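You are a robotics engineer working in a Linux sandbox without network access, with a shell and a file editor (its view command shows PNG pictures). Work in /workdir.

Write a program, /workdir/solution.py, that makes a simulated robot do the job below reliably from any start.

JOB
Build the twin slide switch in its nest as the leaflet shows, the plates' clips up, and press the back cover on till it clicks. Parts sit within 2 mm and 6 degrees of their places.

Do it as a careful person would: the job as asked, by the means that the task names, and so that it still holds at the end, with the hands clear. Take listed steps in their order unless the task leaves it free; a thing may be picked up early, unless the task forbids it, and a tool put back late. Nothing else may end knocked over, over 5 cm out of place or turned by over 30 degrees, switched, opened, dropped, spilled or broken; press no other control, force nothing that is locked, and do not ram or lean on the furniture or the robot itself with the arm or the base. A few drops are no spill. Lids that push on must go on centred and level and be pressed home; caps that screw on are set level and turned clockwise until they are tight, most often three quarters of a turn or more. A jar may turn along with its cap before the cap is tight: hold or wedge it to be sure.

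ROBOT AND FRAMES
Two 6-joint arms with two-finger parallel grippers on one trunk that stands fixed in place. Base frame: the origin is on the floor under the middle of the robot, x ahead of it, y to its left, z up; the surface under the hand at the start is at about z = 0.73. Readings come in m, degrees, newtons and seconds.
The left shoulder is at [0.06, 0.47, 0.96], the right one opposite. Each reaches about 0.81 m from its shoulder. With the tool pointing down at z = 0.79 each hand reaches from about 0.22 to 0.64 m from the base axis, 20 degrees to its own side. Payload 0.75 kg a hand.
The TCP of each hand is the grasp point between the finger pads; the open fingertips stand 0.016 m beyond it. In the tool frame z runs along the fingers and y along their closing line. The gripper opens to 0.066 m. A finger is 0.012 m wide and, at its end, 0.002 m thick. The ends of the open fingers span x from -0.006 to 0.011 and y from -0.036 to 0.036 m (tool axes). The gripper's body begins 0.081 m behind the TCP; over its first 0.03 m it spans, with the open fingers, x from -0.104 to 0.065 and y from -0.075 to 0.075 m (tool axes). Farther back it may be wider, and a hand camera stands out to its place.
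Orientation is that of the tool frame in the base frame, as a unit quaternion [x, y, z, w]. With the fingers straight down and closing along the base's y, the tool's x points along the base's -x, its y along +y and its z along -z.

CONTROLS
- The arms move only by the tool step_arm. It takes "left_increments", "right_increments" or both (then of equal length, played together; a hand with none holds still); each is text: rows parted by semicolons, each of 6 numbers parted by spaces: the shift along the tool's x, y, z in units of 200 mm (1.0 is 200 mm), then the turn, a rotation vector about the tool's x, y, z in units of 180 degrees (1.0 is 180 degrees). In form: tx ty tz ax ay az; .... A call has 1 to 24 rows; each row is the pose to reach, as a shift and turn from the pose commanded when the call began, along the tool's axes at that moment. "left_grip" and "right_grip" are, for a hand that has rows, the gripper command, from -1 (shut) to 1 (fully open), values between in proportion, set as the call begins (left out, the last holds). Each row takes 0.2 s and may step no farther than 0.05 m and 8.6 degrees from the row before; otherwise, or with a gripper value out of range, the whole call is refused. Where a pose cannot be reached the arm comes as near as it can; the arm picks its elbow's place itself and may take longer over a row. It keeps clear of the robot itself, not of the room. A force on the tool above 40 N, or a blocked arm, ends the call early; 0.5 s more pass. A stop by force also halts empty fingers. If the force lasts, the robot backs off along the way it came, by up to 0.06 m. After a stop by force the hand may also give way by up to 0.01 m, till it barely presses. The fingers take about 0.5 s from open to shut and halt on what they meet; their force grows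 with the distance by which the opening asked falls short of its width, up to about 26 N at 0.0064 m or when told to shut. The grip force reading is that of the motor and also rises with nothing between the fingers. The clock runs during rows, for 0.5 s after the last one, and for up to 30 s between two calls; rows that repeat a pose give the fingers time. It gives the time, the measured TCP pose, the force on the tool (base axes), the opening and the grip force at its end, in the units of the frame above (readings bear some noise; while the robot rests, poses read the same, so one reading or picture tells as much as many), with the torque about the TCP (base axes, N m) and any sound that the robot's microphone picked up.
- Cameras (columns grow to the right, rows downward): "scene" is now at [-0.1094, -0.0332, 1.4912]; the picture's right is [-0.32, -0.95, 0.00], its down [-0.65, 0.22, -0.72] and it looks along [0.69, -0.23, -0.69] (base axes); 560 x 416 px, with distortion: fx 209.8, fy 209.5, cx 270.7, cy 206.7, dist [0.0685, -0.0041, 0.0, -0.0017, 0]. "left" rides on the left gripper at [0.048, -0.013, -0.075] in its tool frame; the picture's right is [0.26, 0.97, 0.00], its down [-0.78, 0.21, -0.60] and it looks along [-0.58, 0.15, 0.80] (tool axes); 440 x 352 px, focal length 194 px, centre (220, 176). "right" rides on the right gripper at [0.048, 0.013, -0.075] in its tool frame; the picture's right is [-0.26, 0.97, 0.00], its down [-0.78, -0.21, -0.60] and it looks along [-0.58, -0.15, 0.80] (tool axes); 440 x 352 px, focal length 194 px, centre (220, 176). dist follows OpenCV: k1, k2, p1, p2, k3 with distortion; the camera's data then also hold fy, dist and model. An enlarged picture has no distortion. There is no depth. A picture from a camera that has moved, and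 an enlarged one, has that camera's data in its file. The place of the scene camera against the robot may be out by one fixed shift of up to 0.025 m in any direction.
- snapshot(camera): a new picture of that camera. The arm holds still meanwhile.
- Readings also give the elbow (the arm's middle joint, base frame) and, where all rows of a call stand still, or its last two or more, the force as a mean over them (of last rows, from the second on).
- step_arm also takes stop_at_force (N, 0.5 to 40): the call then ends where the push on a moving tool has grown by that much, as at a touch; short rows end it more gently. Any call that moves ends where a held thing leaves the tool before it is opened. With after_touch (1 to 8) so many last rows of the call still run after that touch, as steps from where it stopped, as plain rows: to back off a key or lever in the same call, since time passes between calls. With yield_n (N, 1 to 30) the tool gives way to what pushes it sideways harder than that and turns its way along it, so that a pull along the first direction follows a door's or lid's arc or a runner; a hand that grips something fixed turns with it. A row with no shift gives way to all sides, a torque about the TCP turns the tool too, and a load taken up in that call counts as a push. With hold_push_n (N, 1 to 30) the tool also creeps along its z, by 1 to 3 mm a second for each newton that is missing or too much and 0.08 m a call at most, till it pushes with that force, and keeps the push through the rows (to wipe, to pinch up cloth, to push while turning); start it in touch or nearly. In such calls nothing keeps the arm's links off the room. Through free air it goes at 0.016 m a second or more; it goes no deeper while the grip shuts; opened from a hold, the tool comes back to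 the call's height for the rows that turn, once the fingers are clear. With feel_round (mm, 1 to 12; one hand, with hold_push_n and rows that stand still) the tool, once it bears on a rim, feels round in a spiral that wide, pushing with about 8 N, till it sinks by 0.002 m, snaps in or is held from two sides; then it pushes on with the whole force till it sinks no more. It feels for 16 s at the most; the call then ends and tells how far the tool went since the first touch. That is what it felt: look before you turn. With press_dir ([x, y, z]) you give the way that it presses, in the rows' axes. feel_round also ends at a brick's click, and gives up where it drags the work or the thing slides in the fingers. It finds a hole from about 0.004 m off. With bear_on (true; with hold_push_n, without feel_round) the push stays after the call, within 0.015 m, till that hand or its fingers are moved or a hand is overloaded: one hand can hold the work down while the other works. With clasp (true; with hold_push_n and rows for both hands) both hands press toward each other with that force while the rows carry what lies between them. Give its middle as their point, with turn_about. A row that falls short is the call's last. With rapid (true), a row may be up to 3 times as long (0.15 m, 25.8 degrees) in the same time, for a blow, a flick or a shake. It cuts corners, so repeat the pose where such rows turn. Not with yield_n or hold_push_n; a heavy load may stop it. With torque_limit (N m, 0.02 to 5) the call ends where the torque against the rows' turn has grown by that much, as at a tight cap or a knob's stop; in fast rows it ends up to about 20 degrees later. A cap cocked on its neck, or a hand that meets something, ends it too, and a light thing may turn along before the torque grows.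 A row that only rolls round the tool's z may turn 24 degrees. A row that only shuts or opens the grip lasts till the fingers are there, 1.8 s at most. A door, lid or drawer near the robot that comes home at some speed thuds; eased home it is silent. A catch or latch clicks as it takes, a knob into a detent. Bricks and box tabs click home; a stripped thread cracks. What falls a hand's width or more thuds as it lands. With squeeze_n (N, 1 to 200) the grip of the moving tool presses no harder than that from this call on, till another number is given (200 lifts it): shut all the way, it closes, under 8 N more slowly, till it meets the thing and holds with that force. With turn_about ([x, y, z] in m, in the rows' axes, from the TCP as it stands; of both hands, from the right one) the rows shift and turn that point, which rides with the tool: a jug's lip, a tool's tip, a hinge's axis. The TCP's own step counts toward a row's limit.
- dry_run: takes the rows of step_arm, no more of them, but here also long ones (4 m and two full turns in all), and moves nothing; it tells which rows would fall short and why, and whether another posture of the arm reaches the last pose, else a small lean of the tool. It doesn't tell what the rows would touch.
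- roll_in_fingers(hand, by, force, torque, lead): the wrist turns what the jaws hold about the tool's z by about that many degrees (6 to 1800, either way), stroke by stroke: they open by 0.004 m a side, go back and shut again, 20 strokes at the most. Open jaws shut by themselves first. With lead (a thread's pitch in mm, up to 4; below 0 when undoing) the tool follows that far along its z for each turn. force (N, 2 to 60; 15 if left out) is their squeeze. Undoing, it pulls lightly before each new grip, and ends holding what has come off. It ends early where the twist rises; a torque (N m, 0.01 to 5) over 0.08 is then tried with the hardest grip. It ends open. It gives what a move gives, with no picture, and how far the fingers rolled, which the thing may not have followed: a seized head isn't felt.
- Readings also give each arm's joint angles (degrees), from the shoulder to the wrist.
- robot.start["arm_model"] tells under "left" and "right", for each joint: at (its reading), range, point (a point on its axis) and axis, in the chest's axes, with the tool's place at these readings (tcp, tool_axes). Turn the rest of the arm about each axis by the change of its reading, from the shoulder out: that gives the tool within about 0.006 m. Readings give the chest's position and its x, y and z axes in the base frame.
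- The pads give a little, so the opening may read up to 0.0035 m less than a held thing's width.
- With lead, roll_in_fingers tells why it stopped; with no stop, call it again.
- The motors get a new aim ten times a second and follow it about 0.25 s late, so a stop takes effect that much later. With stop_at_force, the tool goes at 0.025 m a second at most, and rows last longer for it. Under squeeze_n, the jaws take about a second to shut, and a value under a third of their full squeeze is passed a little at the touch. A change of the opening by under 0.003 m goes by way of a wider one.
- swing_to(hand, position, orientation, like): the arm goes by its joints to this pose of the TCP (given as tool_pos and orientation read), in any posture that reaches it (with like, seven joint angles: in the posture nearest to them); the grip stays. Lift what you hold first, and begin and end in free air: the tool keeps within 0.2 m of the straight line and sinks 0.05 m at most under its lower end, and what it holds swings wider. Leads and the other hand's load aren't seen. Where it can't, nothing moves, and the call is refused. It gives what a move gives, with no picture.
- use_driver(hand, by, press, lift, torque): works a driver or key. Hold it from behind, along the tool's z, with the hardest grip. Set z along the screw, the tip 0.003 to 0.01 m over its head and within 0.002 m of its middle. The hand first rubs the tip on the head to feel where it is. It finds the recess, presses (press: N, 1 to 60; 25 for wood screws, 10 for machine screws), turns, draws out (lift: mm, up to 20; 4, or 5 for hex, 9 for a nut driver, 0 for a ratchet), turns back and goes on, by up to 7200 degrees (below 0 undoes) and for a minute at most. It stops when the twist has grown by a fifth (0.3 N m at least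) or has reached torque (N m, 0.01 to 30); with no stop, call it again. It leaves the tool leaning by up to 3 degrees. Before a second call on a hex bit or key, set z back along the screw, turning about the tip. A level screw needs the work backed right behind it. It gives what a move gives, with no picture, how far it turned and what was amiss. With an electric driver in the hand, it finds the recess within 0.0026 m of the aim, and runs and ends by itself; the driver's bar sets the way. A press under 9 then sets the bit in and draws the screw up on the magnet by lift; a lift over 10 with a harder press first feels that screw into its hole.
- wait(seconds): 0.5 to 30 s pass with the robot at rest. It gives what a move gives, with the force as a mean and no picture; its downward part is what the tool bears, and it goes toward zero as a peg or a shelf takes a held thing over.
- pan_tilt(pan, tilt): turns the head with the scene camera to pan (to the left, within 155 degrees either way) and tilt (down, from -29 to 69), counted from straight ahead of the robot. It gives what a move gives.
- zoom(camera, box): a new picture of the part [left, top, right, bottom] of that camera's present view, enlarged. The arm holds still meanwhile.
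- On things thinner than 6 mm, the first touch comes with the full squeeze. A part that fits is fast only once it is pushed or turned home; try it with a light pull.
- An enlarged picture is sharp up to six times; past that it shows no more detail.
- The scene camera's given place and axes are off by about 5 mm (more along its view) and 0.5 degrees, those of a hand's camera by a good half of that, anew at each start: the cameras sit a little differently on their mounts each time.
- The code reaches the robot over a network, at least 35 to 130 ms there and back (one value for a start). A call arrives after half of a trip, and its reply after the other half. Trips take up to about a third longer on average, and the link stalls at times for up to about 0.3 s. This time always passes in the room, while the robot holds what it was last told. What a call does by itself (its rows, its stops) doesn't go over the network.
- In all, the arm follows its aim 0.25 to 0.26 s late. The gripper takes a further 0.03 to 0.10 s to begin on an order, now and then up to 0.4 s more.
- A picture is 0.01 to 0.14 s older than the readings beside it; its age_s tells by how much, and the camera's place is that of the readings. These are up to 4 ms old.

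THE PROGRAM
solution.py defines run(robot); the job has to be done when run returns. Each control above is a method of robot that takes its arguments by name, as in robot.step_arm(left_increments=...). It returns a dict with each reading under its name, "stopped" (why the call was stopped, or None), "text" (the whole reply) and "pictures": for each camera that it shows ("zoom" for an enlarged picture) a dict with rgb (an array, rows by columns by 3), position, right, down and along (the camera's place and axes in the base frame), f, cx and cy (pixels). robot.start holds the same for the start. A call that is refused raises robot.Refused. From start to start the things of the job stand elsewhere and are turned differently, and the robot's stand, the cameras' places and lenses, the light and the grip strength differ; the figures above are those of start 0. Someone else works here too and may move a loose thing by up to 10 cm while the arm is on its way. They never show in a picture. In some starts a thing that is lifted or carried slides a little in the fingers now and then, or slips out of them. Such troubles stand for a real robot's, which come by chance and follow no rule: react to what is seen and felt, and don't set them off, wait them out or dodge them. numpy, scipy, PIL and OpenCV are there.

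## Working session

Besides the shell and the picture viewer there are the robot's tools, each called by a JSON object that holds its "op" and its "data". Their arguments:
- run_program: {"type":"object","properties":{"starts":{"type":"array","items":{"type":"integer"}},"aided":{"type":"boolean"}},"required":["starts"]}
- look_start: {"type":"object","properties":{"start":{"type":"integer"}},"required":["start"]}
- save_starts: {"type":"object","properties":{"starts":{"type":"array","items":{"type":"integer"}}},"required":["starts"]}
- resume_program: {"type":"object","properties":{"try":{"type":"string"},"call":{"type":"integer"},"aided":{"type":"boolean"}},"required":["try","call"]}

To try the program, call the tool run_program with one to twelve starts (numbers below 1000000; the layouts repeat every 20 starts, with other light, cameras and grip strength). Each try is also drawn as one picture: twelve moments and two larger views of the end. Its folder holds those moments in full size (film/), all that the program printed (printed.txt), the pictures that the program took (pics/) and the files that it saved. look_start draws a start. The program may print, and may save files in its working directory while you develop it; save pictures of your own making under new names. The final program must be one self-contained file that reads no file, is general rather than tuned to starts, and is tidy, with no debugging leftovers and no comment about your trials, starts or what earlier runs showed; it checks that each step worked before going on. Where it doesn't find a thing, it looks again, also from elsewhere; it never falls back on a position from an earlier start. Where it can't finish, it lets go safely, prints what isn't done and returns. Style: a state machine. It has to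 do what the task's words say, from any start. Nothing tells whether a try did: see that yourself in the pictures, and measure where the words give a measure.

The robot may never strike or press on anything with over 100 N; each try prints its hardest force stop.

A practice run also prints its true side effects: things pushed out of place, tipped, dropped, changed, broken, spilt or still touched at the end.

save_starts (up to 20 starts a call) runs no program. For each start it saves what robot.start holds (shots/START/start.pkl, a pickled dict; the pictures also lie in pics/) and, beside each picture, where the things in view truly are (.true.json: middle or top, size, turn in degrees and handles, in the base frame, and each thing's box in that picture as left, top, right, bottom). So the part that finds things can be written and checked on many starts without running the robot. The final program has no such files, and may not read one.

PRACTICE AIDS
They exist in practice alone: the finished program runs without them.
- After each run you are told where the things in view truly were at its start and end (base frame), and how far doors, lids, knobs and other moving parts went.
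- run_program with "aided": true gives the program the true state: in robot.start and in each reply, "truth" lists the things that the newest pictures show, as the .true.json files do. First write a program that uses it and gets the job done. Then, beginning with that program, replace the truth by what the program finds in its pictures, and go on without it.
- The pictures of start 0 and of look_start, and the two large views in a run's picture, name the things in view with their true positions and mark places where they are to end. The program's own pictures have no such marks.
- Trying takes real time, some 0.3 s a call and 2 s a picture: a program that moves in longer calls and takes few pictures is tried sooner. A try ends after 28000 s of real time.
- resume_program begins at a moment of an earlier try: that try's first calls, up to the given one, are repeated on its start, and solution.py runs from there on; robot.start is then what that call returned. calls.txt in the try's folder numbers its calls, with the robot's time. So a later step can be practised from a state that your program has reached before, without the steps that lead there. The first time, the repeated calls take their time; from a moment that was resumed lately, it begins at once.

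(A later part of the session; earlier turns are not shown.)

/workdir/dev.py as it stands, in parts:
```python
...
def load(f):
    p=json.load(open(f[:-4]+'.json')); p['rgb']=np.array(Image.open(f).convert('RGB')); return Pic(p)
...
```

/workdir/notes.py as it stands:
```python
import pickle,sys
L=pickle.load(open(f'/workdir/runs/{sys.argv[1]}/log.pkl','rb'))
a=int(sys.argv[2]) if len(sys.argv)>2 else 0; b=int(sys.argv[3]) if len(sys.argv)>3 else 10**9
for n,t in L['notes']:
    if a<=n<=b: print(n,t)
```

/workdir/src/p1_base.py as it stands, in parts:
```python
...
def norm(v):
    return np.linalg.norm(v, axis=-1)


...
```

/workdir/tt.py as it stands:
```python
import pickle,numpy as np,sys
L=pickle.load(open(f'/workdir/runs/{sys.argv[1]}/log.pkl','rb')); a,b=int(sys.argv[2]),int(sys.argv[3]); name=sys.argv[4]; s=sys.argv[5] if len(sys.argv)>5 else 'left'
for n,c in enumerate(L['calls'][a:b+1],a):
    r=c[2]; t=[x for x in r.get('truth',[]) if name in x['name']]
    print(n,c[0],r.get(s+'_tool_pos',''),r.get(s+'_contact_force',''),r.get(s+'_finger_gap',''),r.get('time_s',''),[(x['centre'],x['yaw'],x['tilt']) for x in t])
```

```bash
cd /workdir && for s in 6 9 13 15; do python3 brief.py 026_start$s; done
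```

```text
026_start6 
6:su
36:ch(green 4.2 L 5) 36app(q0.87) 42gri 53set b-0.5
63:ch(frame 4.4 R 0) 63app(q0.78) 69gri 80set b1.2
90:ch(frame 0.3 L 10) 90app(q0.81) 96gri 109a F3.3 ~0.1 =0.3 130{q0.64 -0.5 -0.5 0.1 -0.0 0.0 0.1}
130:ch(red 0.1 L 5) 130app(q0.87) 134gri 145a F-4.9 164{q0.75 1.1 0.5 0.1 -0.0 0.0 0.1}
164:ch(green 0.5 L 15) 164app(q0.87) 167gri 178a F-4.5 197{q0.79 -0.6 -0.1 0.1 -0.0 -0.0 -0.8}
197:ch(plate 6.6 R 25) 197app(q0.93) 203gri 214set b5.1
223:ch(plate 0.3 L 5) 223app(q0.88) 229gri 241a F-0.7 261{q0.86 -0.4 -0.1 -0.0 -0.0 0.0 -0.2}
261:ch(plate 6.4 R 5) 261app(q0.88) 267gri 279set b8.0
287:ch(plate 0.9 L 15) 287app(q0.81) 293gri 304a F0.7 324{q0.87 -2.0 -0.5 -0.0 -0.0 0.0 0.3}
324:ch(plate 1.0 L 15) 324app(q0.81) 327gri 338a F1.0 ~0.7 =0.8 362{q0.81 -0.5 -0.7 0.0 -0.0 0.0 0.1}
362:ch(terminal 0.1 L 5) 362app(q0.84) 365gri 377a F0.1 395{q0.51 0.4 -0.2 0.0 0.0 0.0 -0.0}
395:ch(terminal 4.6 R 0) 395app(q0.85) 401gri 413set b2.7
422:ch(terminal 0.6 L 15) 422app(q0.84) 428gri 439a F5.5 ~5.2 =4.5 455a F6.9 467a 469!the hand camera cannot make out the ne! 469rec 471a 479<0 0 -3 0 2 -2> 480!it found no way there; nothing moved! 480rec 482set b-0.2
492:ch(terminal 104.0 R 0) 492app(q0.90) 498gri 509set b0.7
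519:ch(terminal 104.0 R 0) 519app(q0.82) 522gri 533set b0.1
543:ch(terminal 104.0 R nan) 543app(q0.83) 546gri 557set b0.1
567:ch(terminal 104.0 R 0) 567app(q0.83) 570gri 581set b0.0
591:ch(terminal 104.0 R 0) 591app(q0.85) 594gri 605set b0.2
615:ch(terminal 104.0 R 0) 615app(q0.83) 618gri 629set b-0.1
639:ch(terminal 104.0 R 0) 639giv
026_start9 
6:su
35:ch(frame 0.2 L 10) 35app(q0.79) 41gri 53a F0.2 71{q0.61 0.2 0.4 -0.0 0.0 -0.0 0.0}
71:ch(red 1.3 L 15) 71app(q0.94) 75gri 86a F-3.6 105{q0.83 0.5 0.3 0.0 0.0 0.0 0.1}
105:ch(green 10.1 L 30) 105app(q0.57) 108gri 119set b-0.9
130:ch(green 0.1 L 5) 130app(q0.88) 133gri 144a F-4.1 163{q0.73 0.3 0.2 0.1 -0.0 0.0 0.2}
163:ch(plate 6.1 R 10) 163app(q0.90) 169gri 181set b1.1
191:ch(plate 0.8 L 10) 191app(q0.79) 197gri 209a F3.4 ~-0.2 =-0.4 232{q0.80 -0.4 0.6 0.0 0.0 0.0 -0.3}
232:ch(plate 5.9 R 20) 232app(q0.89) 238gri 250set b0.8
260:ch(plate 0.2 L 5) 260app(q0.81) 266gri 277a F9.8 ~3.0 =0.2 299{q0.79 0.0 0.3 0.0 0.0 -0.0 -0.2}
299:ch(terminal 0.5 L 15) 299app(q0.88) 302gri 315a F0.2 333{q0.65 -0.8 -0.7 0.0 -0.0 -0.0 -0.2}
333:ch(terminal 4.4 R 35) 333app(q0.84) 339gri 352a F0.3 370{q0.63 1.1 -0.4 0.0 0.0 0.0 -0.1}
370:ch(cover 4.0 L 20) 370app(q0.76) 376gri 387a F14.5 ~8.9 =-0.2 410{q0.86 2.0 0.6 0.2 -0.1 0.8 0.5} 410pre 420!HEARD snap! P4:-0.2 P8:-0.3 P12:-0.5 425che 425fin
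026_start13 
6:su
35:ch(frame 0.2 L 5) 35app(q0.01)
41:su
50:ch(frame 0.2 L 5) 50app(q0.79) 54gri 66a F2.9 ~-0.3 =-0.3 87{q0.62 0.4 0.6 0.0 -0.0 -0.0 0.1}
87:ch(red 7.0 L 30) 87app(q0.91) 90gri 102set b1.5
112:ch(red 0.4 L 10) 112app(q0.87) 116gri 129a F-4.0 148{q0.76 -0.3 0.4 0.0 -0.0 0.0 0.7}
148:ch(green 13.1 L 45) 148app(q0.56) 152gri 162<-2 0 4 0 4 0> 164set b0.7
174:ch(green 0.1 L 5) 174app(q0.88) 179gri 191a F-3.8 210{q0.77 -0.7 -0.8 0.1 0.0 -0.0 0.3}
210:ch(plate 6.4 R 20) 210app(q0.89) 216gri 227set b-0.3
237:ch(plate 0.7 L 10) 237app(q0.94) 243gri 254a F-0.6 274{q0.80 0.2 -0.1 -0.0 0.0 -0.0 -0.0}
274:ch(plate 7.3 R 4) 274app(q0.87) 280gri 291set 293<-2 -0 1 1 13 1> b0.4
301:ch(plate 0.3 L 5) 301app(q0.94) 307gri 320a F-0.8 340{q0.84 0.3 0.5 0.0 0.0 -0.0 -0.1}
340:ch(terminal 0.4 L 10) 340app(q0.85) 343gri 354a F-0.5 372{q0.58 -0.2 -0.7 0.0 -0.0 -0.0 0.1}
372:ch(terminal 0.1 L 5) 372app(q0.88) 375gri 386a F-1.0 404{q0.63 0.1 -0.2 0.0 0.0 -0.0 0.1}
404:ch(cover 5.9 R 10) 404app(q0.91) 410gri 421set b-1.7
432:ch(cover 1.3 L 5) 432app(q0.69) 438gri 449a 465!HEARD snap! F-1.3 470{q0.58 -0.5 0.7 -0.2 0.1 0.0 0.7} 470pre P4:-0.1 P8:-0.2 P12:-0.6 485che 485fin
026_start15 
6:su
35:ch(frame 7.7 L 26) 35app(q0.78) 41gri 52a F0.3 70{q0.63 -0.2 0.3 0.1 0.1 0.0 -0.3}
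70:ch(red 2.2 L 25) 70app(q0.86) 73gri 85a F-4.2 104{q0.84 0.3 0.0 -0.0 0.0 0.0 0.1}
104:ch(green 0.9 L 20) 104app(q0.81) 107gri 118a F-4.8 137{q0.86 -0.9 -0.4 -0.0 0.0 -0.0 0.1}
137:ch(plate 7.5 R 30) 137app(q0.85) 143gri 156set b1.3
166:ch(plate 2.8 L 25) 166app(q0.85) 172gri 183a F0.2 203{q0.90 1.4 0.7 -0.0 0.0 0.0 0.3}
203:ch(plate 7.5 R 4) 203app(q0.92) 209gri 220set b-0.1
230:ch(plate 1.4 L 15) 230app(q0.88) 236gri 249a F-0.1 269{q0.82 1.6 0.3 -0.0 0.0 0.0 0.4}
269:ch(plate 1.4 L 20) 269app(q0.66) 272gri 283a F0.2 303{q0.89 2.4 0.5 0.2 0.6 0.7 -0.1}
303:ch(plate 2.2 L 19) 303app(q0.67) 306gri 317a F11.3 ~10.5 =10.8 332a F10.6 ~10.5 =10.4 349a F32.7 365a F237.9 381a 389!the hand camera cannot make out the ne! 389rec 392set b1.2
402:ch(plate 104.0 L 0) 402app(q0.86) 406gri 417set b-1.1
428:ch(plate 104.0 L 0) 428app(q0.88) 431gri 442set b-1.0
453:ch(plate 104.0 L 0) 453app(q0.88) 456gri 467set b-0.9
478:ch(plate 104.0 L 0) 478app(q0.76) 482gri 493set b0.2 503giv
```

```bash
cd /workdir && python3 notes.py 026_start0 425 462 | cut -c1-200 | grep -v "near "; python3 tt.py 026_start0 428 456 cover | cut -c1-160
```

```text
425   gap 57.5 of 58.6
425 LIFT t=725
428   in hand q 0.86 moved [-0.28  0.26 -0.17  0.01 -0.16  0.08] gap 57.5
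428 CARRY t=729
429 ALIGN t=734
431   in hand q 0.85 moved [ 0.03 -0.09 -0.12 -0.02  0.2   0.03] gap 57.8
431   fixture nest q 0.42 seen 0.30 far 0.39 [ 3.23 -0.08  0.18] spread [1.07 1.14 1.09 0.39 0.39 0.46]
431   learn left [-0.46 -1.09 -0.34 -0.03 -0.09  0.23] chi 1 sd [0.75 0.75 1.26 3.18 1.23 0.79]
431     bias [-0.76 -0.05 -0.04  0.73 -1.31 -1.32] [-4.12 11.14  0.07]
431   frame q 0.50 [ -0.45   0.12  16.12   0.03  -0.13 179.67]
434   swing end [-0.95 -1.13  8.63 -0.64 -0.09 -0.93]
435   lower_to miss [-0.55 -0.84  8.14 -0.54 -0.22 -0.84] q [-49.  61.  40.  10.  71. -49.] travel [-0.25  3.33 -2.6   0.78  0.76 -0.6 ]
437   in hand q 0.89 moved [-0.02 -0.03 -0.11  0.06 -0.01  0.06] gap 57.5
437   fixture nest q 0.42 seen 0.34 far 0.44 [-0.11  0.01  0.05] spread [1.02 1.04 1.06 0.39 0.38 0.45]
437   learn left [-0.11  0.24 -0.71 -0.04 -0.1   0.04] chi 0 sd [0.77 0.75 0.93 2.04 1.39 0.66]
437     bias [-0.76 -0.01 -0.04  0.72 -1.31 -1.32] [-4.14 11.22  0.02]
437   frame q 0.36 [ -0.47   0.09  16.18   0.03  -0.13 179.58]
437 INSERT t=742
439   lower_to miss [-1.27 -7.5  26.55 -2.09 -1.78 -2.84] q [-50.  57.  43.  11.  69. -48.] travel [-0.25  3.13 -2.2   0.79  0.71 -0.6 ]
440   sink miss [-0.49 -0.01 -0.74  0.1  -0.12 -0.01]
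441   sink miss [-0.37 -0.54  1.48 -0.16 -0.19  0.05]
442   sink miss [-0.54 -0.38 -0.89 -0.06  0.08  0.05]
443   sink miss [-0.28 -0.65  0.23  0.02 -0.12  0.04]
444   sink miss [-0.32 -0.83  1.56 -0.24 -0.19 -0.01]
445   sink miss [-0.34 -0.63 -0.31 -0.03 -0.16 -0.  ]
445   FELT [ 5.41 -4.38 30.68  1.53 -0.26 -2.6 ]
446 ALIGN t=753
448   in hand q 0.86 moved [ 0.02 -0.02 -0.    0.01  0.09 -0.05] gap 57.5
448   fixture nest q 0.39 seen 0.31 far 0.40 [-0.11  0.   -0.09] spread [1.02 1.03 1.05 0.39 0.37 0.45]
448   learn left [ 0.13 -0.29  0.06 -0.01 -0.08 -0.04] chi 0 sd [0.78 0.74 1.38 3.36 1.2  0.92]
448     bias [-0.77 -0.01 -0.04  0.73 -1.33 -1.33] [-4.08 11.25  0.02]
448   frame q 0.41 [ -0.4   -0.    16.34   0.03  -0.13 179.74]
451   swing end [-13.14 -14.63  94.35  -2.95  -4.17  -9.72]
452   lower_to miss [-13.14 -14.83  94.15  -2.96  -4.17  -9.72] q [-51.  47.  45.  10.  73. -42.] travel [-0.25  2.64 -1.2   0.77  0.78 -0.6 ]
454   in hand q 0.87 moved [-0.08 -0.02  0.01  0.04  0.01 -0.05] gap 57.5
454   fixture nest q 0.37 seen 0.29 far 0.37 [-0.09 -0.03  0.17] spread [1.15 1.19 1.1  0.39 0.37 0.45]
454   learn left [ 0.95 -0.48 -0.49  0.01 -0.07 -0.02] chi 1 sd [0.89 0.75 1.64 3.43 1.62 0.87]
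454     bias [-0.78  0.03 -0.09  0.75 -1.41 -1.34] [-4.07 11.49  0.12]
454   frame q 0.33 [ -0.43  -0.13  16.83   0.03  -0.13 179.82]
454 INSERT t=762
454 REFUSED swing_to it found no way there; nothing moved
454 TROUBLE it found no way there; nothing moved
454 RECOVER t=762
455 CARRY t=765
456 ALIGN t=768
458   in hand q 0.87 moved [ 0.04  0.   -0.06 -0.03 -0.05 -0.01] gap 57.8
458   fixture nest q 0.15 seen 0.07 far 0.15 [ 0.19 -0.25 -1.08] spread [1.14 1.12 1.12 0.37 0.36 0.45]
458 TROUBLE the hand camera cannot make out the nest
458 RECOVER t=769
459 CARRY t=773
460 ALIGN t=775
462   in hand q 0.86 moved [ 0.01 -0.02 -0.01 -0.   -0.05 -0.02] gap 57.7
462   fixture nest q 0.15 seen 0.08 far 0.17 [-0.11 -0.25  0.37] spread [1.3  1.27 1.3  0.4  0.39 0.47]
462 TROUBLE the hand camera cannot make out the nest
462 RECOVER t=776
428 zoom     [([0.299, -0.074, 0.798], -18.0, 0)]
429 step_arm [0.4915, 0.025, 0.834] [13.9, -15.5, 0.8] 0.0578 734.2 [([0.489, 0.019, 0.819], 90.0, 1)]
430 wait [0.4914, 0.0251, 0.8338] [12.2, -14.8, -0.4] 0.0578 735.3 [([0.489, 0.02, 0.819], 90.0, 1)]
431 zoom     [([0.489, 0.02, 0.819], 90.0, 1)]
432 step_arm [0.49, 0.0278, 0.82] [-13.4, 15.0, -1.9] 0.0575 738.6 [([0.487, 0.022, 0.805], 90.0, 0)]
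433 swing_to [0.4905, 0.0252, 0.8302] [19.2, -22.7, -2.7] 0.0575 739.5 [([0.488, 0.019, 0.816], 89.0, 3)]
434 swing_to [0.4902, 0.0257, 0.8084] [-13.5, 16.4, 1.1] 0.0575 740.4 [([0.488, 0.02, 0.794], 89.0, 1)]
435 wait [0.4906, 0.026, 0.8079] [-12.0, 14.6, 2.9] 0.0575 741.4 [([0.488, 0.02, 0.793], 89.0, 1)]
436 wait [0.4906, 0.0258, 0.8079] [-10.7, 13.7, 1.5] 0.0575 742.5 [([0.488, 0.02, 0.793], 89.0, 1)]
437 zoom     [([0.488, 0.02, 0.793], 89.0, 1)]
438 swing_to [0.4897, 0.0226, 0.8525] [18.2, -22.2, -1.5] 0.0575 745.2 [([0.488, 0.016, 0.839], 87.0, 5)]
439 swing_to [0.4883, 0.0202, 0.829] [-16.9, 20.1, -0.6] 0.0575 746.1 [([0.486, 0.014, 0.814], 87.0, 3)]
440 swing_to [0.4877, 0.0206, 0.8255] [-17.2, 20.5, -0.2] 0.0575 747.0 [([0.486, 0.014, 0.811], 87.0, 3)]
441 swing_to [0.4878, 0.0201, 0.8244] [-5.0, 6.6, 3.1] 0.0575 747.7 [([0.486, 0.014, 0.81], 87.0, 3)]
442 swing_to [0.4876, 0.0203, 0.8187] [-17.5, 21.2, 0.5] 0.0575 748.5 [([0.485, 0.014, 0.804], 87.0, 3)]
443 swing_to [0.4878, 0.0201, 0.8165] [-11.0, 13.7, 1.8] 0.0575 749.4 [([0.486, 0.014, 0.802], 87.0, 3)]
444 swing_to [0.4877, 0.02, 0.8145] [-4.2, 5.9, 3.3] 0.0575 750.2 [([0.486, 0.014, 0.8], 87.0, 3)]
445 swing_to [0.4876, 0.0203, 0.8093] [-14.0, 16.6, 1.0] 0.0575 751.0 [([0.485, 0.014, 0.795], 87.0, 2)]
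446 step_arm [0.4869, 0.0196, 0.8213] [10.7, -13.8, 0.9] 0.0575 752.8 [([0.485, 0.014, 0.807], 87.0, 2)]
447 wait [0.4868, 0.0198, 0.8209] [11.1, -12.2, 0.5] 0.0575 754.0 [([0.485, 0.014, 0.807], 87.0, 2)]
448 zoom     [([0.485, 0.014, 0.807], 87.0, 2)]
449 step_arm [0.4795, 0.0321, 0.8529] [14.1, -15.9, 0.4] 0.0575 757.8 [([0.477, 0.026, 0.838], 90.0, 1)]
450 swing_to [0.4713, 0.0191, 0.9459] [17.0, -20.2, 2.4] 0.0575 758.8 [([0.47, 0.012, 0.932], 80.0, 8)]
451 swing_to [0.4693, 0.0158, 0.9213] [-14.8, 19.9, -4.4] 0.0575 759.7 [([0.468, 0.009, 0.908], 80.0, 6)]
452 wait [0.4693, 0.0156, 0.9211] [-14.0, 18.3, -3.4] 0.0575 760.8 [([0.468, 0.009, 0.907], 80.0, 6)]
453 wait [0.4693, 0.0154, 0.9212] [-12.7, 16.6, -2.8] 0.0575 761.9 [([0.468, 0.009, 0.907], 80.0, 6)]
454 zoom     [([0.468, 0.009, 0.907], 80.0, 6)]
455 step_arm [0.4678, 0.0157, 0.9401] [6.5, -9.4, 1.7] 0.0575 765.2 [([0.466, 0.009, 0.926], 80.0, 6)]
456 step_arm [0.4852, 0.0313, 0.9246] [-1.7, 1.3, -1.5] 0.0578 768.1 [([0.483, 0.026, 0.91], 90.0, 1)]
```

```bash
cd /workdir && python3 notes.py 026_start3 128 134 | grep -E "SEAT|frame" | cut -c1-200; python3 notes.py 026_start3 177 226 | cut -c1-200 | grep -v "near \|bias\|learn\|fixture"; python3 - <<'P'
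import pickle
L=pickle.load(open('runs/026_start3/log.pkl','rb'))
for n in [134,171,184,187,196,198,199,200,201,202,203,204,205,206,214,217,218,221,222,223,224]:
    t=L['calls'][n][2].get('truth',[])
    print(n,L['calls'][n][0],[(x['name'][:3],x['centre'],x['yaw'],x['tilt']) for x in t if ('red' in x['name'] or 'plate' in x['name'] or 'frame' in x['name']) and x['centre'][1]>-0.06 or n<188 and 'plate' in x['name'] and x['centre'][0]<0.49])
P
```

```text
134   frame q 0.60 [-0.39  0.74 15.74 -0.01  0.02  0.02]
134   SEATED red slider q 0.71 [-0.29 -0.29  0.02 -0.   -0.   -0.13]
177   located q 0.94 (flat 0.94 slanted 0.95) [ 476.5 -143.9  746.1] yaw 98 tilt 0 spread [1.09 0.57 0.61]
177   pick cost 1.9 right lean 20 (on part 20) width 17 open 29 q [ 30.  45.  84.  27.  47. 100.]
177 GRIP t=309
180   low look q 0.88 [ 0.13 -0.05  0.2   0.02 -0.03  0.04]
182   lower_to miss [ 0.09  0.23  1.18  0.19 -0.08  0.04] q [30. 44. 84. 27. 47. 99.] travel [ 0.25  2.99 -1.4  -0.67 -0.66  0.6 ]
184   gap 15.4 of 16.9
184 LIFT t=320
187   in hand q 0.87 moved [ 0.58  0.02 -0.09 -0.23 -0.24  0.35] gap 15.4
187 CARRY t=324
188 ALIGN t=328
190   in hand q 0.75 moved [-0.03 -0.05 -0.11  0.02 -0.02 -0.03] gap 15.4
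190   frame q 0.66 [-0.69  0.35 15.74 -0.01  0.02  0.12]
193   swing end [ 0.24 -0.18  1.16  0.1  -0.01 -0.06]
194   lower_to miss [ 0.65  0.33 -0.03  0.02 -0.16  0.05] q [ 38.  61.  45.  20.  63. 125.] travel [ 0.25  2.55 -1.2  -0.78 -0.77  0.6 ]
196   in hand q 0.68 moved [ 0.24 -0.03 -0.    0.02  0.01 -0.04] gap 15.4
196   frame q 0.66 [-0.76  0.32 15.74 -0.01  0.02  0.16]
196 INSERT t=336
198   lower_to miss [-0.03 -0.5   1.63  0.08  0.14  0.08] q [ 38.  61.  45.  20.  63. 124.] travel [ 0.25  2.55 -1.2  -0.78 -0.8   0.6 ]
199   sink miss [-0.33 -0.18 -0.08 -0.18  0.    0.21]
200   sink miss [-0.21 -0.07  0.38  0.05  0.06  0.27]
201   sink miss [ 0.42  0.35  1.64  0.1  -0.01  0.14]
202   sink miss [ 0.76  1.78  4.31  0.4  -0.04  0.18]
202   FELT [-1.69  0.71  2.65 -0.08 -0.2   0.04]
204   FELT round [ 0.09 -0.06  2.06 -0.48  0.34 -0.43]
205   sink miss [ 0.76  0.94  3.49  0.02 -0.25  0.19]
205   FELT again [-0.79  0.73  2.27 -0.25  0.22 -0.29]
206 ALIGN t=354
208   in hand q 0.67 moved [-0.06 -0.01 -0.04 -0.01  0.01  0.  ] gap 15.4
208   frame q 0.63 [-0.71  0.39 15.74 -0.01  0.02  0.09]
211   swing end [-0.79 -0.76  0.61 -0.06  0.26  0.35]
212   lower_to miss [-0.4  -0.36  0.51  0.03  0.16  0.32] q [ 38.  61.  45.  20.  63. 124.] travel [ 0.25  2.55 -1.2  -0.78 -0.77  0.6 ]
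214   in hand q 0.54 moved [ 0.07 -0.03 -0.02  0.02  0.01 -0.03] gap 15.4
214   frame q 0.63 [-0.74  0.38 15.74 -0.01  0.01  0.06]
214 INSERT t=361
216   lower_to miss [ 0.06 -0.42  0.35 -0.19 -0.02 -0.19] q [ 38.  61.  46.  19.  63. 125.] travel [ 0.25  2.55 -1.2  -0.78 -0.8   0.6 ]
217   sink miss [ 1.44  0.47  2.79  0.17 -0.59 -0.22]
218   sink miss [-0.34  0.79 -0.15 -0.01 -0.27 -0.18]
219   sink miss [ 0.68  1.31  1.61  0.23 -0.23 -0.05]
220   sink miss [ 0.82  1.44  4.48  0.28 -0.32 -0.02]
220   FELT [-1.34  0.87  2.85  0.26 -0.22 -0.17]
222   FELT round [-1.1  -0.24  2.44 -0.4   0.39 -0.33]
223   sink miss [ 0.84  0.93  3.48  0.08 -0.26  0.11]
223   FELT again [-1.99  0.64  2.46 -0.17  0.33 -0.27]
224 ALIGN t=379
226   in hand q 0.87 moved [ 1.82  0.62 -2.95  1.65 -2.72  0.05] gap 15.4
226   frame q 0.56 [-0.72  0.37 15.74 -0.01  0.01  0.09]
134 zoom [('sli', [0.49, -0.03, 0.756], 90.0, 0), ('red', [0.509, -0.031, 0.749], 90.0, 0), ('sta', [0.47, -0.148, 0.746], -83.0, 0)]
171 zoom [('sli', [0.49, -0.03, 0.756], 90.0, 0), ('red', [0.509, -0.031, 0.749], 90.0, 0), ('sta', [0.47, -0.148, 0.746], -83.0, 0)]
184 step_arm [('sli', [0.49, -0.03, 0.756], 90.0, 0), ('red', [0.509, -0.031, 0.749], 90.0, 0), ('sta', [0.471, -0.148, 0.747], -84.0, 2)]
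187 zoom [('sli', [0.49, -0.03, 0.756], 90.0, 0), ('red', [0.509, -0.031, 0.749], 90.0, 0), ('sta', [0.472, -0.148, 0.802], -84.0, 2)]
196 zoom [('sli', [0.49, -0.03, 0.756], 90.0, 0), ('red', [0.509, -0.031, 0.749], 90.0, 0), ('sta', [0.509, -0.03, 0.773], -90.0, 2)]
198 swing_to [('sli', [0.49, -0.03, 0.756], 90.0, 0), ('red', [0.509, -0.031, 0.749], 90.0, 0), ('sta', [0.509, -0.03, 0.772], -90.0, 2)]
199 swing_to [('sli', [0.49, -0.03, 0.756], 90.0, 0), ('red', [0.509, -0.031, 0.749], 90.0, 0), ('sta', [0.508, -0.03, 0.767], -90.0, 2)]
200 swing_to [('sli', [0.49, -0.03, 0.756], 90.0, 0), ('red', [0.509, -0.031, 0.749], 90.0, 0), ('sta', [0.508, -0.03, 0.765], -90.0, 1)]
201 swing_to [('sli', [0.49, -0.03, 0.756], 90.0, 0), ('red', [0.509, -0.03, 0.748], 90.0, 0), ('sta', [0.509, -0.03, 0.763], -90.0, 2)]
202 swing_to [('sli', [0.491, -0.029, 0.756], 90.0, 0), ('red', [0.509, -0.029, 0.748], 90.0, 0), ('sta', [0.509, -0.028, 0.763], -90.0, 2)]
203 step_arm [('sli', [0.49, -0.03, 0.756], 90.0, 0), ('red', [0.508, -0.031, 0.748], 90.0, 0), ('sta', [0.508, -0.031, 0.762], -91.0, 1)]
204 step_arm [('sli', [0.49, -0.03, 0.756], 90.0, 0), ('red', [0.508, -0.03, 0.749], 90.0, 3), ('sta', [0.508, -0.03, 0.762], -90.0, 1)]
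205 swing_to [('sli', [0.491, -0.029, 0.756], 90.0, 0), ('red', [0.509, -0.029, 0.749], 90.0, 1), ('sta', [0.509, -0.029, 0.763], -90.0, 1)]
206 step_arm [('sli', [0.491, -0.03, 0.756], 90.0, 0), ('red', [0.508, -0.029, 0.749], 90.0, 0), ('sta', [0.509, -0.029, 0.793], -90.0, 1)]
214 zoom [('sli', [0.491, -0.03, 0.756], 90.0, 0), ('red', [0.508, -0.029, 0.749], 90.0, 0), ('sta', [0.509, -0.03, 0.774], -90.0, 1)]
217 swing_to [('sli', [0.491, -0.03, 0.756], 90.0, 0), ('red', [0.508, -0.029, 0.749], 90.0, 0), ('sta', [0.51, -0.03, 0.77], -90.0, 2)]
218 swing_to [('sli', [0.491, -0.03, 0.756], 90.0, 0), ('red', [0.509, -0.029, 0.749], 90.0, 0), ('sta', [0.508, -0.029, 0.764], -90.0, 1)]
221 step_arm [('sli', [0.49, -0.03, 0.756], 90.0, 0), ('red', [0.508, -0.031, 0.748], 90.0, 0), ('sta', [0.508, -0.031, 0.762], -91.0, 1)]
222 step_arm [('sli', [0.49, -0.03, 0.756], 90.0, 0), ('red', [0.508, -0.029, 0.749], 90.0, 3), ('sta', [0.508, -0.029, 0.762], -90.0, 1)]
223 swing_to [('sli', [0.491, -0.029, 0.756], 90.0, 0), ('red', [0.509, -0.028, 0.749], 90.0, 2), ('sta', [0.509, -0.028, 0.763], -90.0, 1)]
224 step_arm [('sli', [0.491, -0.03, 0.756], 90.0, 0), ('red', [0.508, -0.027, 0.749], 90.0, 0), ('sta', [0.51, -0.027, 0.79], -90.0, 1)]
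```

```bash
cd /workdir && W=560 C=3 python3 big.py 026_start3 134 187 190 196 208 214
```

```text
(no output)
```

View /tmp/m.png

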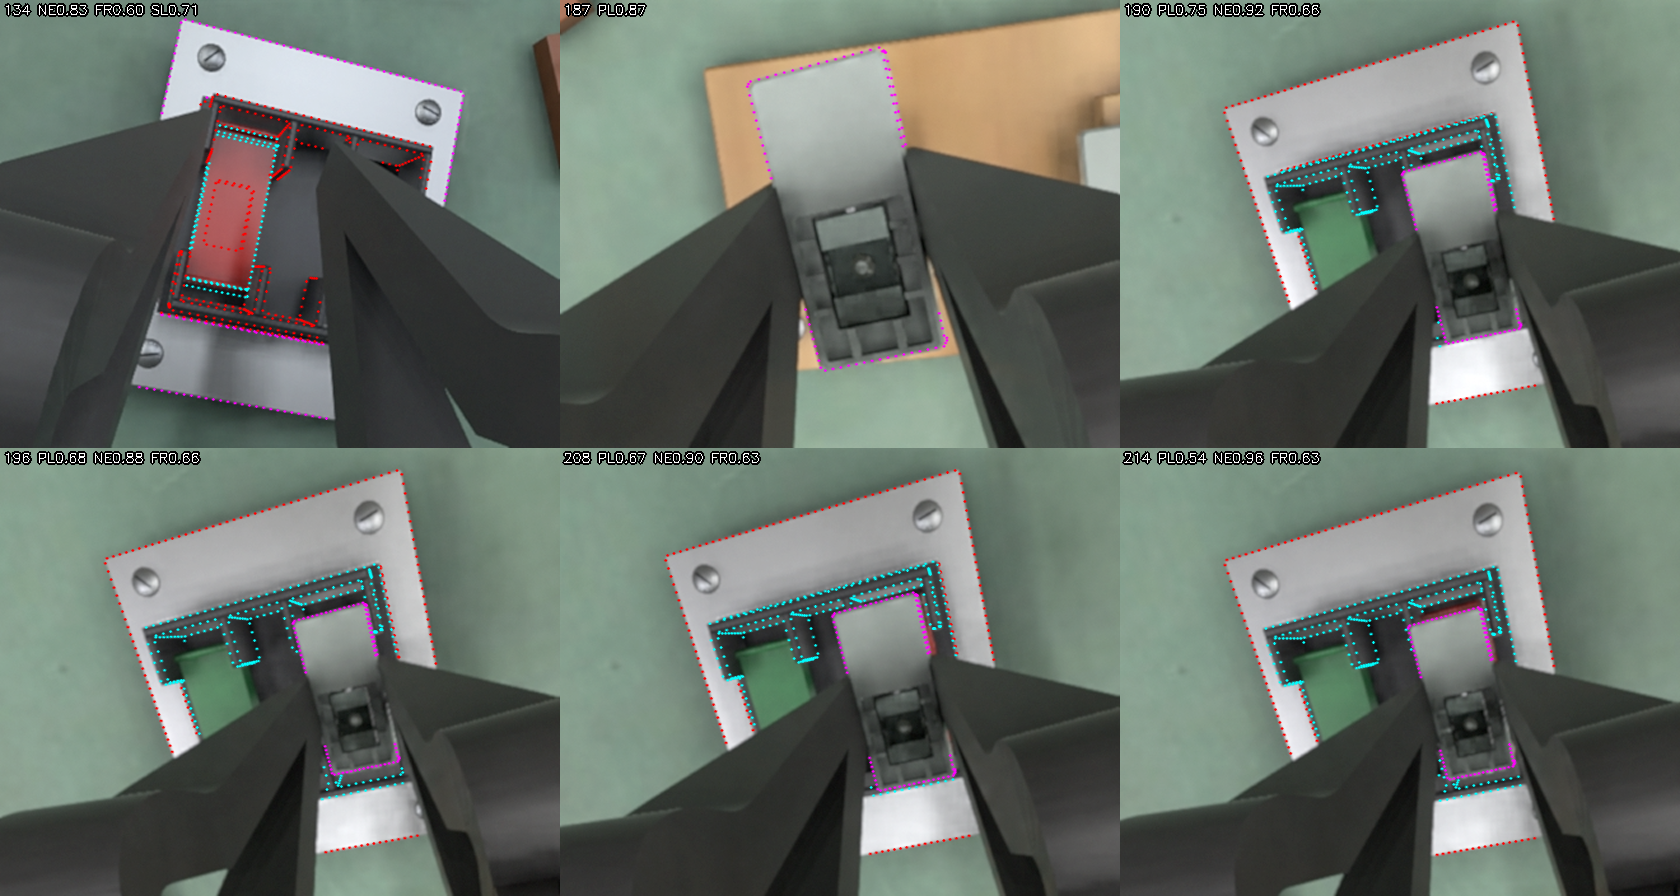

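```bash
cd /workdir && python3 notes.py 026_start3 186 296 | grep -A1 "near " | grep -v "^--" | cut -c1-170; python3 - <<'P'
import pickle,numpy as np
L=pickle.load(open('runs/026_start3/log.pkl','rb'))
for n in [186,189,195,207,213,225,231,241,259,294]:
    r=L['calls'][n][2]; t=r.get('truth',[])
    p=[x for x in t if 'plate' in x['name'] and x['centre'][0]<0.515 and x['centre'][1]>-0.155][0]
    print(n,np.round((np.array(p['centre'])-r['right_tool_pos'])*1000,1),p['tilt'])
P
W=800 C=2 python3 big.py 026_start3 214 226
```

```text
187     near 0.87 far 0.87 apart 0.04 [ 0.07  0.03 -0.18 -0.14 -0.07  0.07]
187   in hand q 0.87 moved [ 0.58  0.02 -0.09 -0.23 -0.24  0.35] gap 15.4
190     near 0.75 far 0.86 apart 0.18 [ 0.56  0.13 -0.95 -0.61  0.11 -0.15]
190   in hand q 0.75 moved [-0.03 -0.05 -0.11  0.02 -0.02 -0.03] gap 15.4
196     near 0.68 far 0.86 apart 0.29 [ 0.49  0.28 -1.6  -1.18 -0.09 -0.55]
196   in hand q 0.68 moved [ 0.24 -0.03 -0.    0.02  0.01 -0.04] gap 15.4
208     near 0.67 far 0.94 apart 0.33 [ 0.42  0.28 -1.61 -0.88 -1.05 -0.56]
208   in hand q 0.67 moved [-0.06 -0.01 -0.04 -0.01  0.01  0.  ] gap 15.4
214     near 0.54 far 0.74 apart 0.29 [ 0.44  0.16 -1.48 -0.72 -1.16 -0.12]
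214   in hand q 0.54 moved [ 0.07 -0.03 -0.02  0.02  0.01 -0.03] gap 15.4
226     near 0.75 far 0.87 apart 0.83 [ 2.27  0.62 -2.78  1.64 -2.67  0.06]
226   in hand q 0.87 moved [ 1.82  0.62 -2.95  1.65 -2.72  0.05] gap 15.4
232     near 0.58 far 0.79 apart 0.44 [-1.14 -0.28  0.96 -1.59  2.64  0.22]
232   in hand q 0.58 moved [-0.07  0.01 -0.02 -0.03 -0.03  0.05] gap 15.4
242     near 0.74 far 0.76 apart 0.75 [-0.67  0.37 -0.94  1.96 -2.35 -0.72]
242   in hand q 0.74 moved [-0.36  0.   -0.01  0.01 -0.02  0.  ] gap 15.4
248     near 0.61 far 0.77 apart 0.23 [-0.51 -0.19  1.36 -0.83  1.41 -0.06]
248   in hand q 0.61 moved [-0.49  0.01 -0.03  0.02 -0.02 -0.01] gap 15.4
260     near 0.68 far 0.71 apart 0.74 [ 1.96  0.83 -2.32  0.85 -0.17 -0.47]
260   in hand q 0.68 moved [-0.09 -0.01  0.01  0.01 -0.02 -0.  ] gap 15.4
266     near 0.71 far 0.79 apart 0.29 [-0.07 -0.17  0.97 -0.08  1.43  0.56]
266   in hand q 0.71 moved [ 0.07 -0.    0.   -0.01 -0.02  0.02] gap 15.4
277     near 0.62 far 0.75 apart 0.27 [ 0.14  0.35 -0.79  1.81 -2.29 -0.34]
277   in hand q 0.62 moved [-0.16 -0.01 -0.    0.03 -0.02 -0.02] gap 15.4
283     near 0.81 far 0.88 apart 0.35 [-0.57 -0.29  1.85 -0.34  2.24  0.49]
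283   in hand q 0.81 moved [-0.12  0.02  0.06  0.02  0.01 -0.01] gap 15.4
295     near 0.56 far 0.86 apart 0.68 [-1.11 -0.52  3.81 -0.8   0.85  0.83]
295   in hand q 0.86 moved [-1.35 -0.62  3.79 -0.66  0.86  0.68] gap 15.4
186 [ -2.5   8.  -12.4] 2
189 [ -1.6   9.7 -11.7] 2
195 [ -1.9   8.8 -12.1] 2
207 [ -1.3   9.5 -12.5] 1
213 [ -2.1   9.6 -11.5] 1
225 [ -1.2   9.8 -11.6] 1
231 [ -1.7  10.5 -12.2] 4
241 [ -1.   10.  -11.7] 0
259 [ -0.9  10.  -12. ] 0
294 [ -2.8  10.3 -11. ] 1
```

View /tmp/m.png

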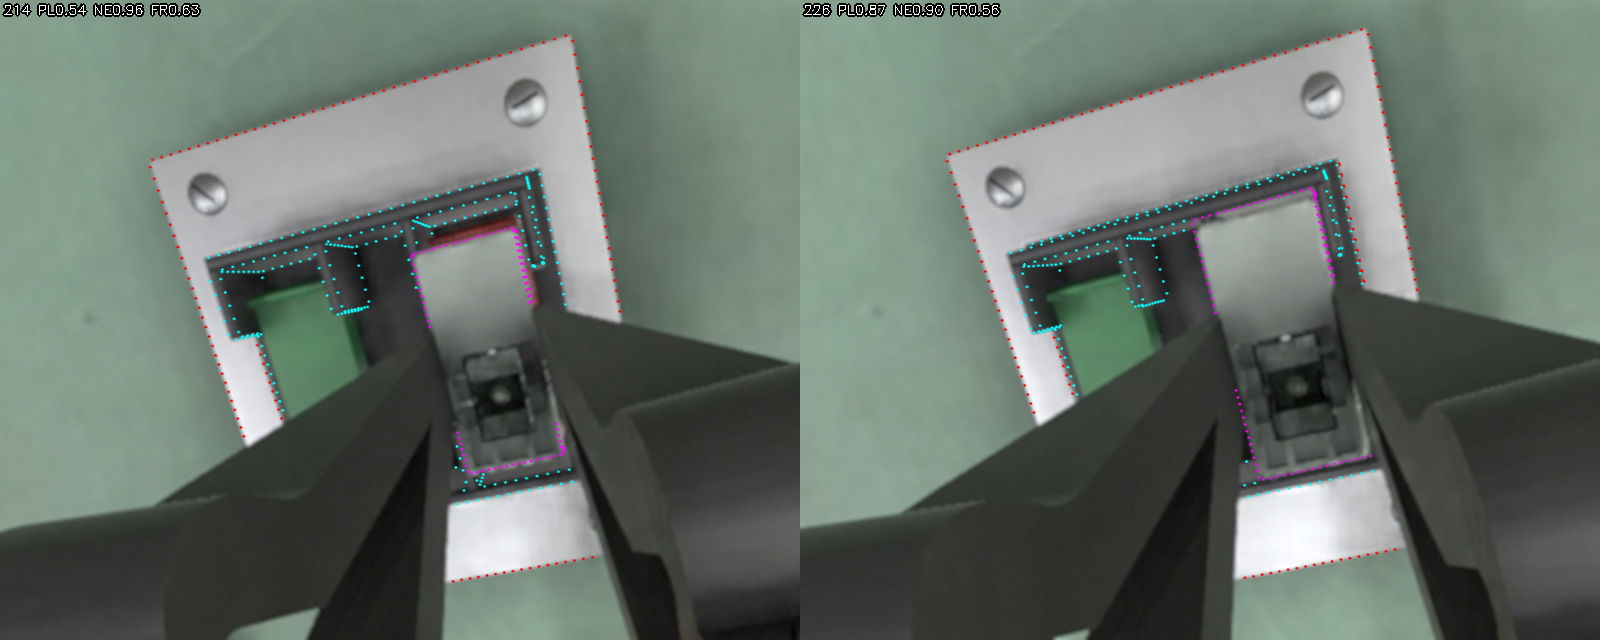

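```bash
cd /workdir && cat > slides.py <<'P'
# true motion of the held part in the tool frame
import pickle,sys,glob,numpy as np
from scipy.spatial.transform import Rotation as R
np.set_printoptions(precision=1,suppress=True)
for run in sys.argv[1:]:
  for f in sorted(glob.glob(f'runs/{run}*/log.pkl')):
    L=pickle.load(open(f,'rb')); out=[]
    st=[(n,s) for n,s,_ in L['states']]
    for side in('left','right'):
        last=None
        for n,(c,kw,r) in enumerate(L['calls']):
            if side+'_tool_pos' not in r or 'truth' not in r: continue
            if r[side+'_finger_force']<8 : last=None; continue
            p=np.array(r[side+'_tool_pos']); M=R.from_quat(r[side+'_orientation']).as_matrix()
            if r[side+'_finger_gap']<0.003:
                if last is not None: out.append(f'{n} {last[0][:10]} LOST')
                last=None; continue
            T=[t for t in r['truth'] if np.linalg.norm(np.array(t['centre'])-p)<0.045]
            if last is not None: T=[t for t in T if t['name']==last[0]]
            if not T: continue
            t=min(T,key=lambda t:np.linalg.norm(np.array(t['centre'])-p-0.012*M[:,2])); d=(np.array(t['centre'])-p)@M*1000
            if last is not None and np.linalg.norm(d-last[1])>2.4: out.append('%d %s %s %s tilt %d>%d'%(n,[s for k,s in st if k<n][-1],t['name'][:10],d-last[1],last[2],t['tilt']))
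            last=(t['name'],d,t['tilt'])
    print(f.split('/')[1],'; '.join(out))
P
python3 slides.py 023 025 026
```

```text
023_start10 153 carry staked swi [-1.7 -0.3  2.8] tilt 0>2; 210 carry staked swi [-0.7 -2.   1.3] tilt 0>8; 128 carry staked swi [ 3.5 -2.9  0.2] tilt 0>8; 186 carry staked swi [-4.2  0.4 -0.4] tilt 2>37; 187 carry staked swi [ 2.5 -4.3  0.8] tilt 37>7; 255 carry terminal b [ 3.2 -3.1 -2.4] tilt 2>5; 287 carry terminal b [-2.2  1.6 -0.6] tilt 1>52; 288 carry terminal b [ 4.5 -0.6 -0.4] tilt 52>2; 355 carry back cover [ 0.   3.3 -1.4] tilt 0>1
023_start14 49 carry slide swit [-6.6 -0.6 -1.8] tilt 0>24; 50 carry slide swit [ 1.7  5.3 -0.6] tilt 24>1; 79 carry red slider [ 6.5  6.1 -1. ] tilt 0>6; 110 carry green slid [ 3.9  3.  -0.6] tilt 0>4; 191 carry staked swi [  2.5 -10.1   0.8] tilt 1>36; 192 carry staked swi [5.  5.8 1.1] tilt 36>4; 254 carry staked swi [ 5.9 -9.6  0.1] tilt 1>20; 255 carry staked swi [1.9 5.4 0.3] tilt 20>4; 287 carry terminal b [-2.6 -7.8  0.3] tilt 1>46; 288 carry terminal b [4.7 4.3 1.2] tilt 46>2; 338 carry terminal b [-6.9 -4.6  0.2] tilt 3>32; 339 carry terminal b [-0.6  8.4 -1.8] tilt 32>4; 398 carry terminal b [ 7.  -8.6  1.1] tilt 1>30; 399 carry terminal b [ 0.4  5.3 -0.6] tilt 30>6; 488 carry back cover [1.8 1.7 0.4] tilt 1>0; 518 carry back cover [-6.5  3.   2.6] tilt 4>8; 539 carry back cover [ 7.1 -2.4 -0.9] tilt 0>2; 544 align back cover [-1.6  0.4 -6.9] tilt 4>7; 554 carry back cover [-6.9  2.3  1.5] tilt 12>6; 143 carry staked swi [-3.1  2.6  0.9] tilt 3>16; 144 carry staked swi [ 2.2 -0.   1.8] tilt 16>4; 432 carry terminal b [0.8 5.5 6.6] tilt 0>36; 433 carry terminal b [-2.4 -4.6  2.9] tilt 36>4
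023_start3 103 carry red slider [ 0.9 -0.6  2.9] tilt 0>23; 104 carry red slider [-3.  -1.1  1. ] tilt 23>5; 57 carry slide swit [-5.   4.4 -0.6] tilt 0>18; 58 carry slide swit [ 1.  -5.6 -1. ] tilt 18>5; 62 align slide swit [-1.1 -0.3  4. ] tilt 5>2; 174 carry red slider [3.  8.1 2.9] tilt 180>156; 175 carry red slider [ 0.9 -4.3  1.4] tilt 156>175; 260 carry green slid [ 0.8 -4.6  1.3] tilt 0>17; 314 carry staked swi [ 1.4  2.9 -2.1] tilt 0>13; 359 carry staked swi [-1.2  2.1  0.4] tilt 0>4; 409 carry staked swi [-5.   2.1 -0.8] tilt 0>20; 410 carry staked swi [ 1.2 -6.4 -1.5] tilt 20>4; 455 carry staked swi [2.1 7.8 2.3] tilt 1>31; 456 carry staked swi [ 0.7 -3.1  1.5] tilt 31>8; 468 carry staked swi [-4.3  2.6 -1.1] tilt 2>18; 469 carry staked swi [ 0.6 -7.2 -1.3] tilt 18>3
025_start10 113 carry back cover [ 4.2 -1.3 -0.4] tilt 0>0
025_start14 52 carry slide swit [-4.9 -0.8 -0.5] tilt 1>34; 53 carry slide swit [ 0.   5.  -0.9] tilt 34>5; 132 carry slide swit [ 2.7 -8.6  0.5] tilt 3>37; 133 carry slide swit [3.9 5.  0.9] tilt 37>3; 157 carry slide swit [-6.9 -5.1 -0.5] tilt 0>32; 158 carry slide swit [-0.4  7.6 -0.1] tilt 32>0; 216 lift back cover [ 1.9 -2.4  0.4] tilt 0>0; 219 carry back cover [-1.5 -5.8 -3.1] tilt 1>11; 220 carry back cover [ 0.7  2.1 -2.9] tilt 11>1
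025_start3 52 carry slide swit [-0.2 -1.   6.1] tilt 0>1; 76 lift slide swit [-2.6  0.8  5.8] tilt 0>1; 79 carry slide swit [-5.8  4.7  2.9] tilt 1>30; 80 carry slide swit [ 1.6 -7.3 -1.8] tilt 30>3; 113 carry back cover [ 2.3 -0.9 -1. ] tilt 0>0
025_start8 
026_start0 54 carry slide swit [-5.8 -3.3 -0.5] tilt 0>30; 55 carry slide swit [ 1.7  9.2 -3.6] tilt 30>1; 87 carry red slider [ 5.9 -7.8  3.1] tilt 0>27; 88 carry red slider [1.6 6.2 0.9] tilt 27>1; 93 align red slider [-0.4 -0.1  3. ] tilt 1>0; 122 carry green slid [ 8.3  2.  -0.1] tilt 90>87; 148 carry green slid [-3.7  6.2 -2.4] tilt 90>18; 149 carry green slid [-2.3 -0.7 -0.8] tilt 18>2; 175 carry green slid [  5.1 -13.8   2.5] tilt 0>36; 176 carry green slid [2.4 7.3 1.5] tilt 36>0; 240 carry staked swi [ 1.   4.3 -1.7] tilt 1>1; 305 carry staked swi [ 0.9  3.4 -3. ] tilt 0>1; 340 carry terminal b [  1.1 -10.9   2.4] tilt 0>25; 341 carry terminal b [4.9 6.7 1.2] tilt 25>1; 429 carry back cover [ 8.  -5.2 -2.6] tilt 0>1; 464 carry back cover [-3.9  5.6  2.8] tilt 1>2; 489 carry back cover [-2.3 -4.6  0.5] tilt 0>2; 212 carry staked swi [-0.5 -2.6  0.1] tilt 0>14; 213 carry staked swi [-2.5  1.9 -0.5] tilt 14>2; 277 carry staked swi [ 0.5 -4.   0.4] tilt 33>42; 278 carry staked swi [-2.4  1.2  0.3] tilt 42>6; 376 carry terminal b [-2.2  0.8  2.4] tilt 0>1
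026_start1 53 carry slide swit [1.9 2.8 0. ] tilt 0>1
026_start13 65 carry slide swit [3.8 1.3 0.9] tilt 0>7; 66 carry slide swit [ 0.4 -3.8 -0.1] tilt 7>0; 101 carry red slider [-0.4  1.6  5.2] tilt 0>38; 102 carry red slider [-7.8  0.1  1. ] tilt 38>0; 127 carry red slider [ 0.1  7.  -1. ] tilt 0>17; 128 carry red slider [-4.7 -3.9  0.3] tilt 17>0; 163 carry green slid [-3.  13.6 -2.5] tilt 78>13; 164 carry green slid [-2.5 -0.2 -0.5] tilt 13>1; 190 carry green slid [-1.9  6.   1. ] tilt 0>9; 191 carry green slid [-3.5 -5.1  1.3] tilt 9>0; 318 carry staked swi [ 0.5  6.8 -0.8] tilt 0>9; 319 carry staked swi [-4.2 -4.2 -0. ] tilt 9>0; 354 carry terminal b [ 1.3 -2.4  0. ] tilt 0>1; 449 carry back cover [-5.5 -1.7 -2. ] tilt 0>0; 421 carry back cover [-1.9 -0.3 -3.5] tilt 0>1
026_start14 78 carry slide swit [-5.3 -1.3  0.1] tilt 1>32; 79 carry slide swit [ 0.1  5.7 -1.5] tilt 32>1; 114 carry red slider [ 5.2  4.9 -2.4] tilt 0>0; 181 carry green slid [ 3.5  3.3 -1.3] tilt 0>1; 396 carry staked swi [-0.4 -3.8  1.1] tilt 8>8; 423 carry staked swi [-3.6 -0.9  0. ] tilt 0>2
026_start15 52 carry slide swit [ 2.1 14.8 -4.8] tilt 1>1; 84 carry red slider [ 9.  -8.4  1.2] tilt 0>30; 85 carry red slider [ 4.1  5.6 -0.1] tilt 30>1; 118 carry green slid [4.7 1.3 1.5] tilt 0>0; 183 carry staked swi [ 2.   5.8 -2.9] tilt 0>0; 247 carry staked swi [ -5.2 -16.3   0.5] tilt 1>27; 248 carry staked swi [11.5  8.4  0.3] tilt 27>0; 369 align staked swi [-1.1 -2.5 -3.5] tilt 3>31; 381 insert staked swi [-3.8 -2.2  0.1] tilt 29>29; 384 align staked swi [5.1 5.  3.5] tilt 29>1; 385 align staked swi [-0.5 -3.1 -3.5] tilt 1>35; 391 carry staked swi [-12.   -3.2   1.6] tilt 31>36; 392 carry staked swi [ 0.5 12.4  0. ] tilt 36>2; 154 carry staked swi [-1.1 -7.8  4.4] tilt 2>43; 155 carry staked swi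 [4.4 3.8 3. ] tilt 43>37; 156 carry staked swi [-6.6  5.2  2.4] tilt 37>1; 220 carry staked swi [-1.3  2.6 -3.2] tilt 0>1
026_start3 150 carry green slid [1.  3.4 0.3] tilt 1>54; 79 carry slide swit [-4.7  5.2 -1.3] tilt 0>34; 80 carry slide swit [ 2.  -6.5 -1.7] tilt 34>1; 317 carry staked swi [-2.6  0.6  2.2] tilt 0>1; 388 carry staked swi [ 1.2 -2.5 -0.6] tilt 9>5; 412 carry staked swi [ 1.6 -5.1 -0.3] tilt 0>0
026_start6 107 carry slide swit [-0.7 -2.4  1.7] tilt 0>19; 178 carry green slid [-0.6  2.9  1.7] tilt 0>0; 240 carry staked swi [2.3 3.5 0.9] tilt 0>3; 376 carry terminal b [0.2 2.9 0.8] tilt 0>1; 439 carry terminal b [-1.9  1.6  0.8] tilt 0>0; 482 carry terminal b [ 2.2 -2.6 -0.7] tilt 5>7; 214 carry staked swi [ 0.3 -2.1 -1.9] tilt 0>0; 278 carry staked swi [8.4 3.2 6.2] tilt 44>11; 279 carry staked swi [-0.3  3.7 -0.6] tilt 11>4; 412 carry terminal b [-2.8  2.1  2.2] tilt 0>1
026_start9 119 carry green slid [-2.6 -2.3 -1.2] tilt 1>1; 144 carry green slid [-0.3 -2.2  1. ] tilt 1>2; 208 carry staked swi [-2.8  0.9  1.5] tilt 1>8; 277 carry staked swi [ 2.4 -1.8  1.2] tilt 0>2; 180 carry staked swi [ 0.9 -6.7 -0.8] tilt 1>14; 181 carry staked swi [-4.9  1.4 -0.1] tilt 14>2; 249 carry staked swi [-0.2 -7.2 -1.2] tilt 0>38; 250 carry staked swi [-4.8  6.1 -0.6] tilt 38>2; 350 carry terminal b [ 2.7 -8.2 -1.5] tilt 0>63; 351 carry terminal b [-3.4  5.4 -1.1] tilt 63>2
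```

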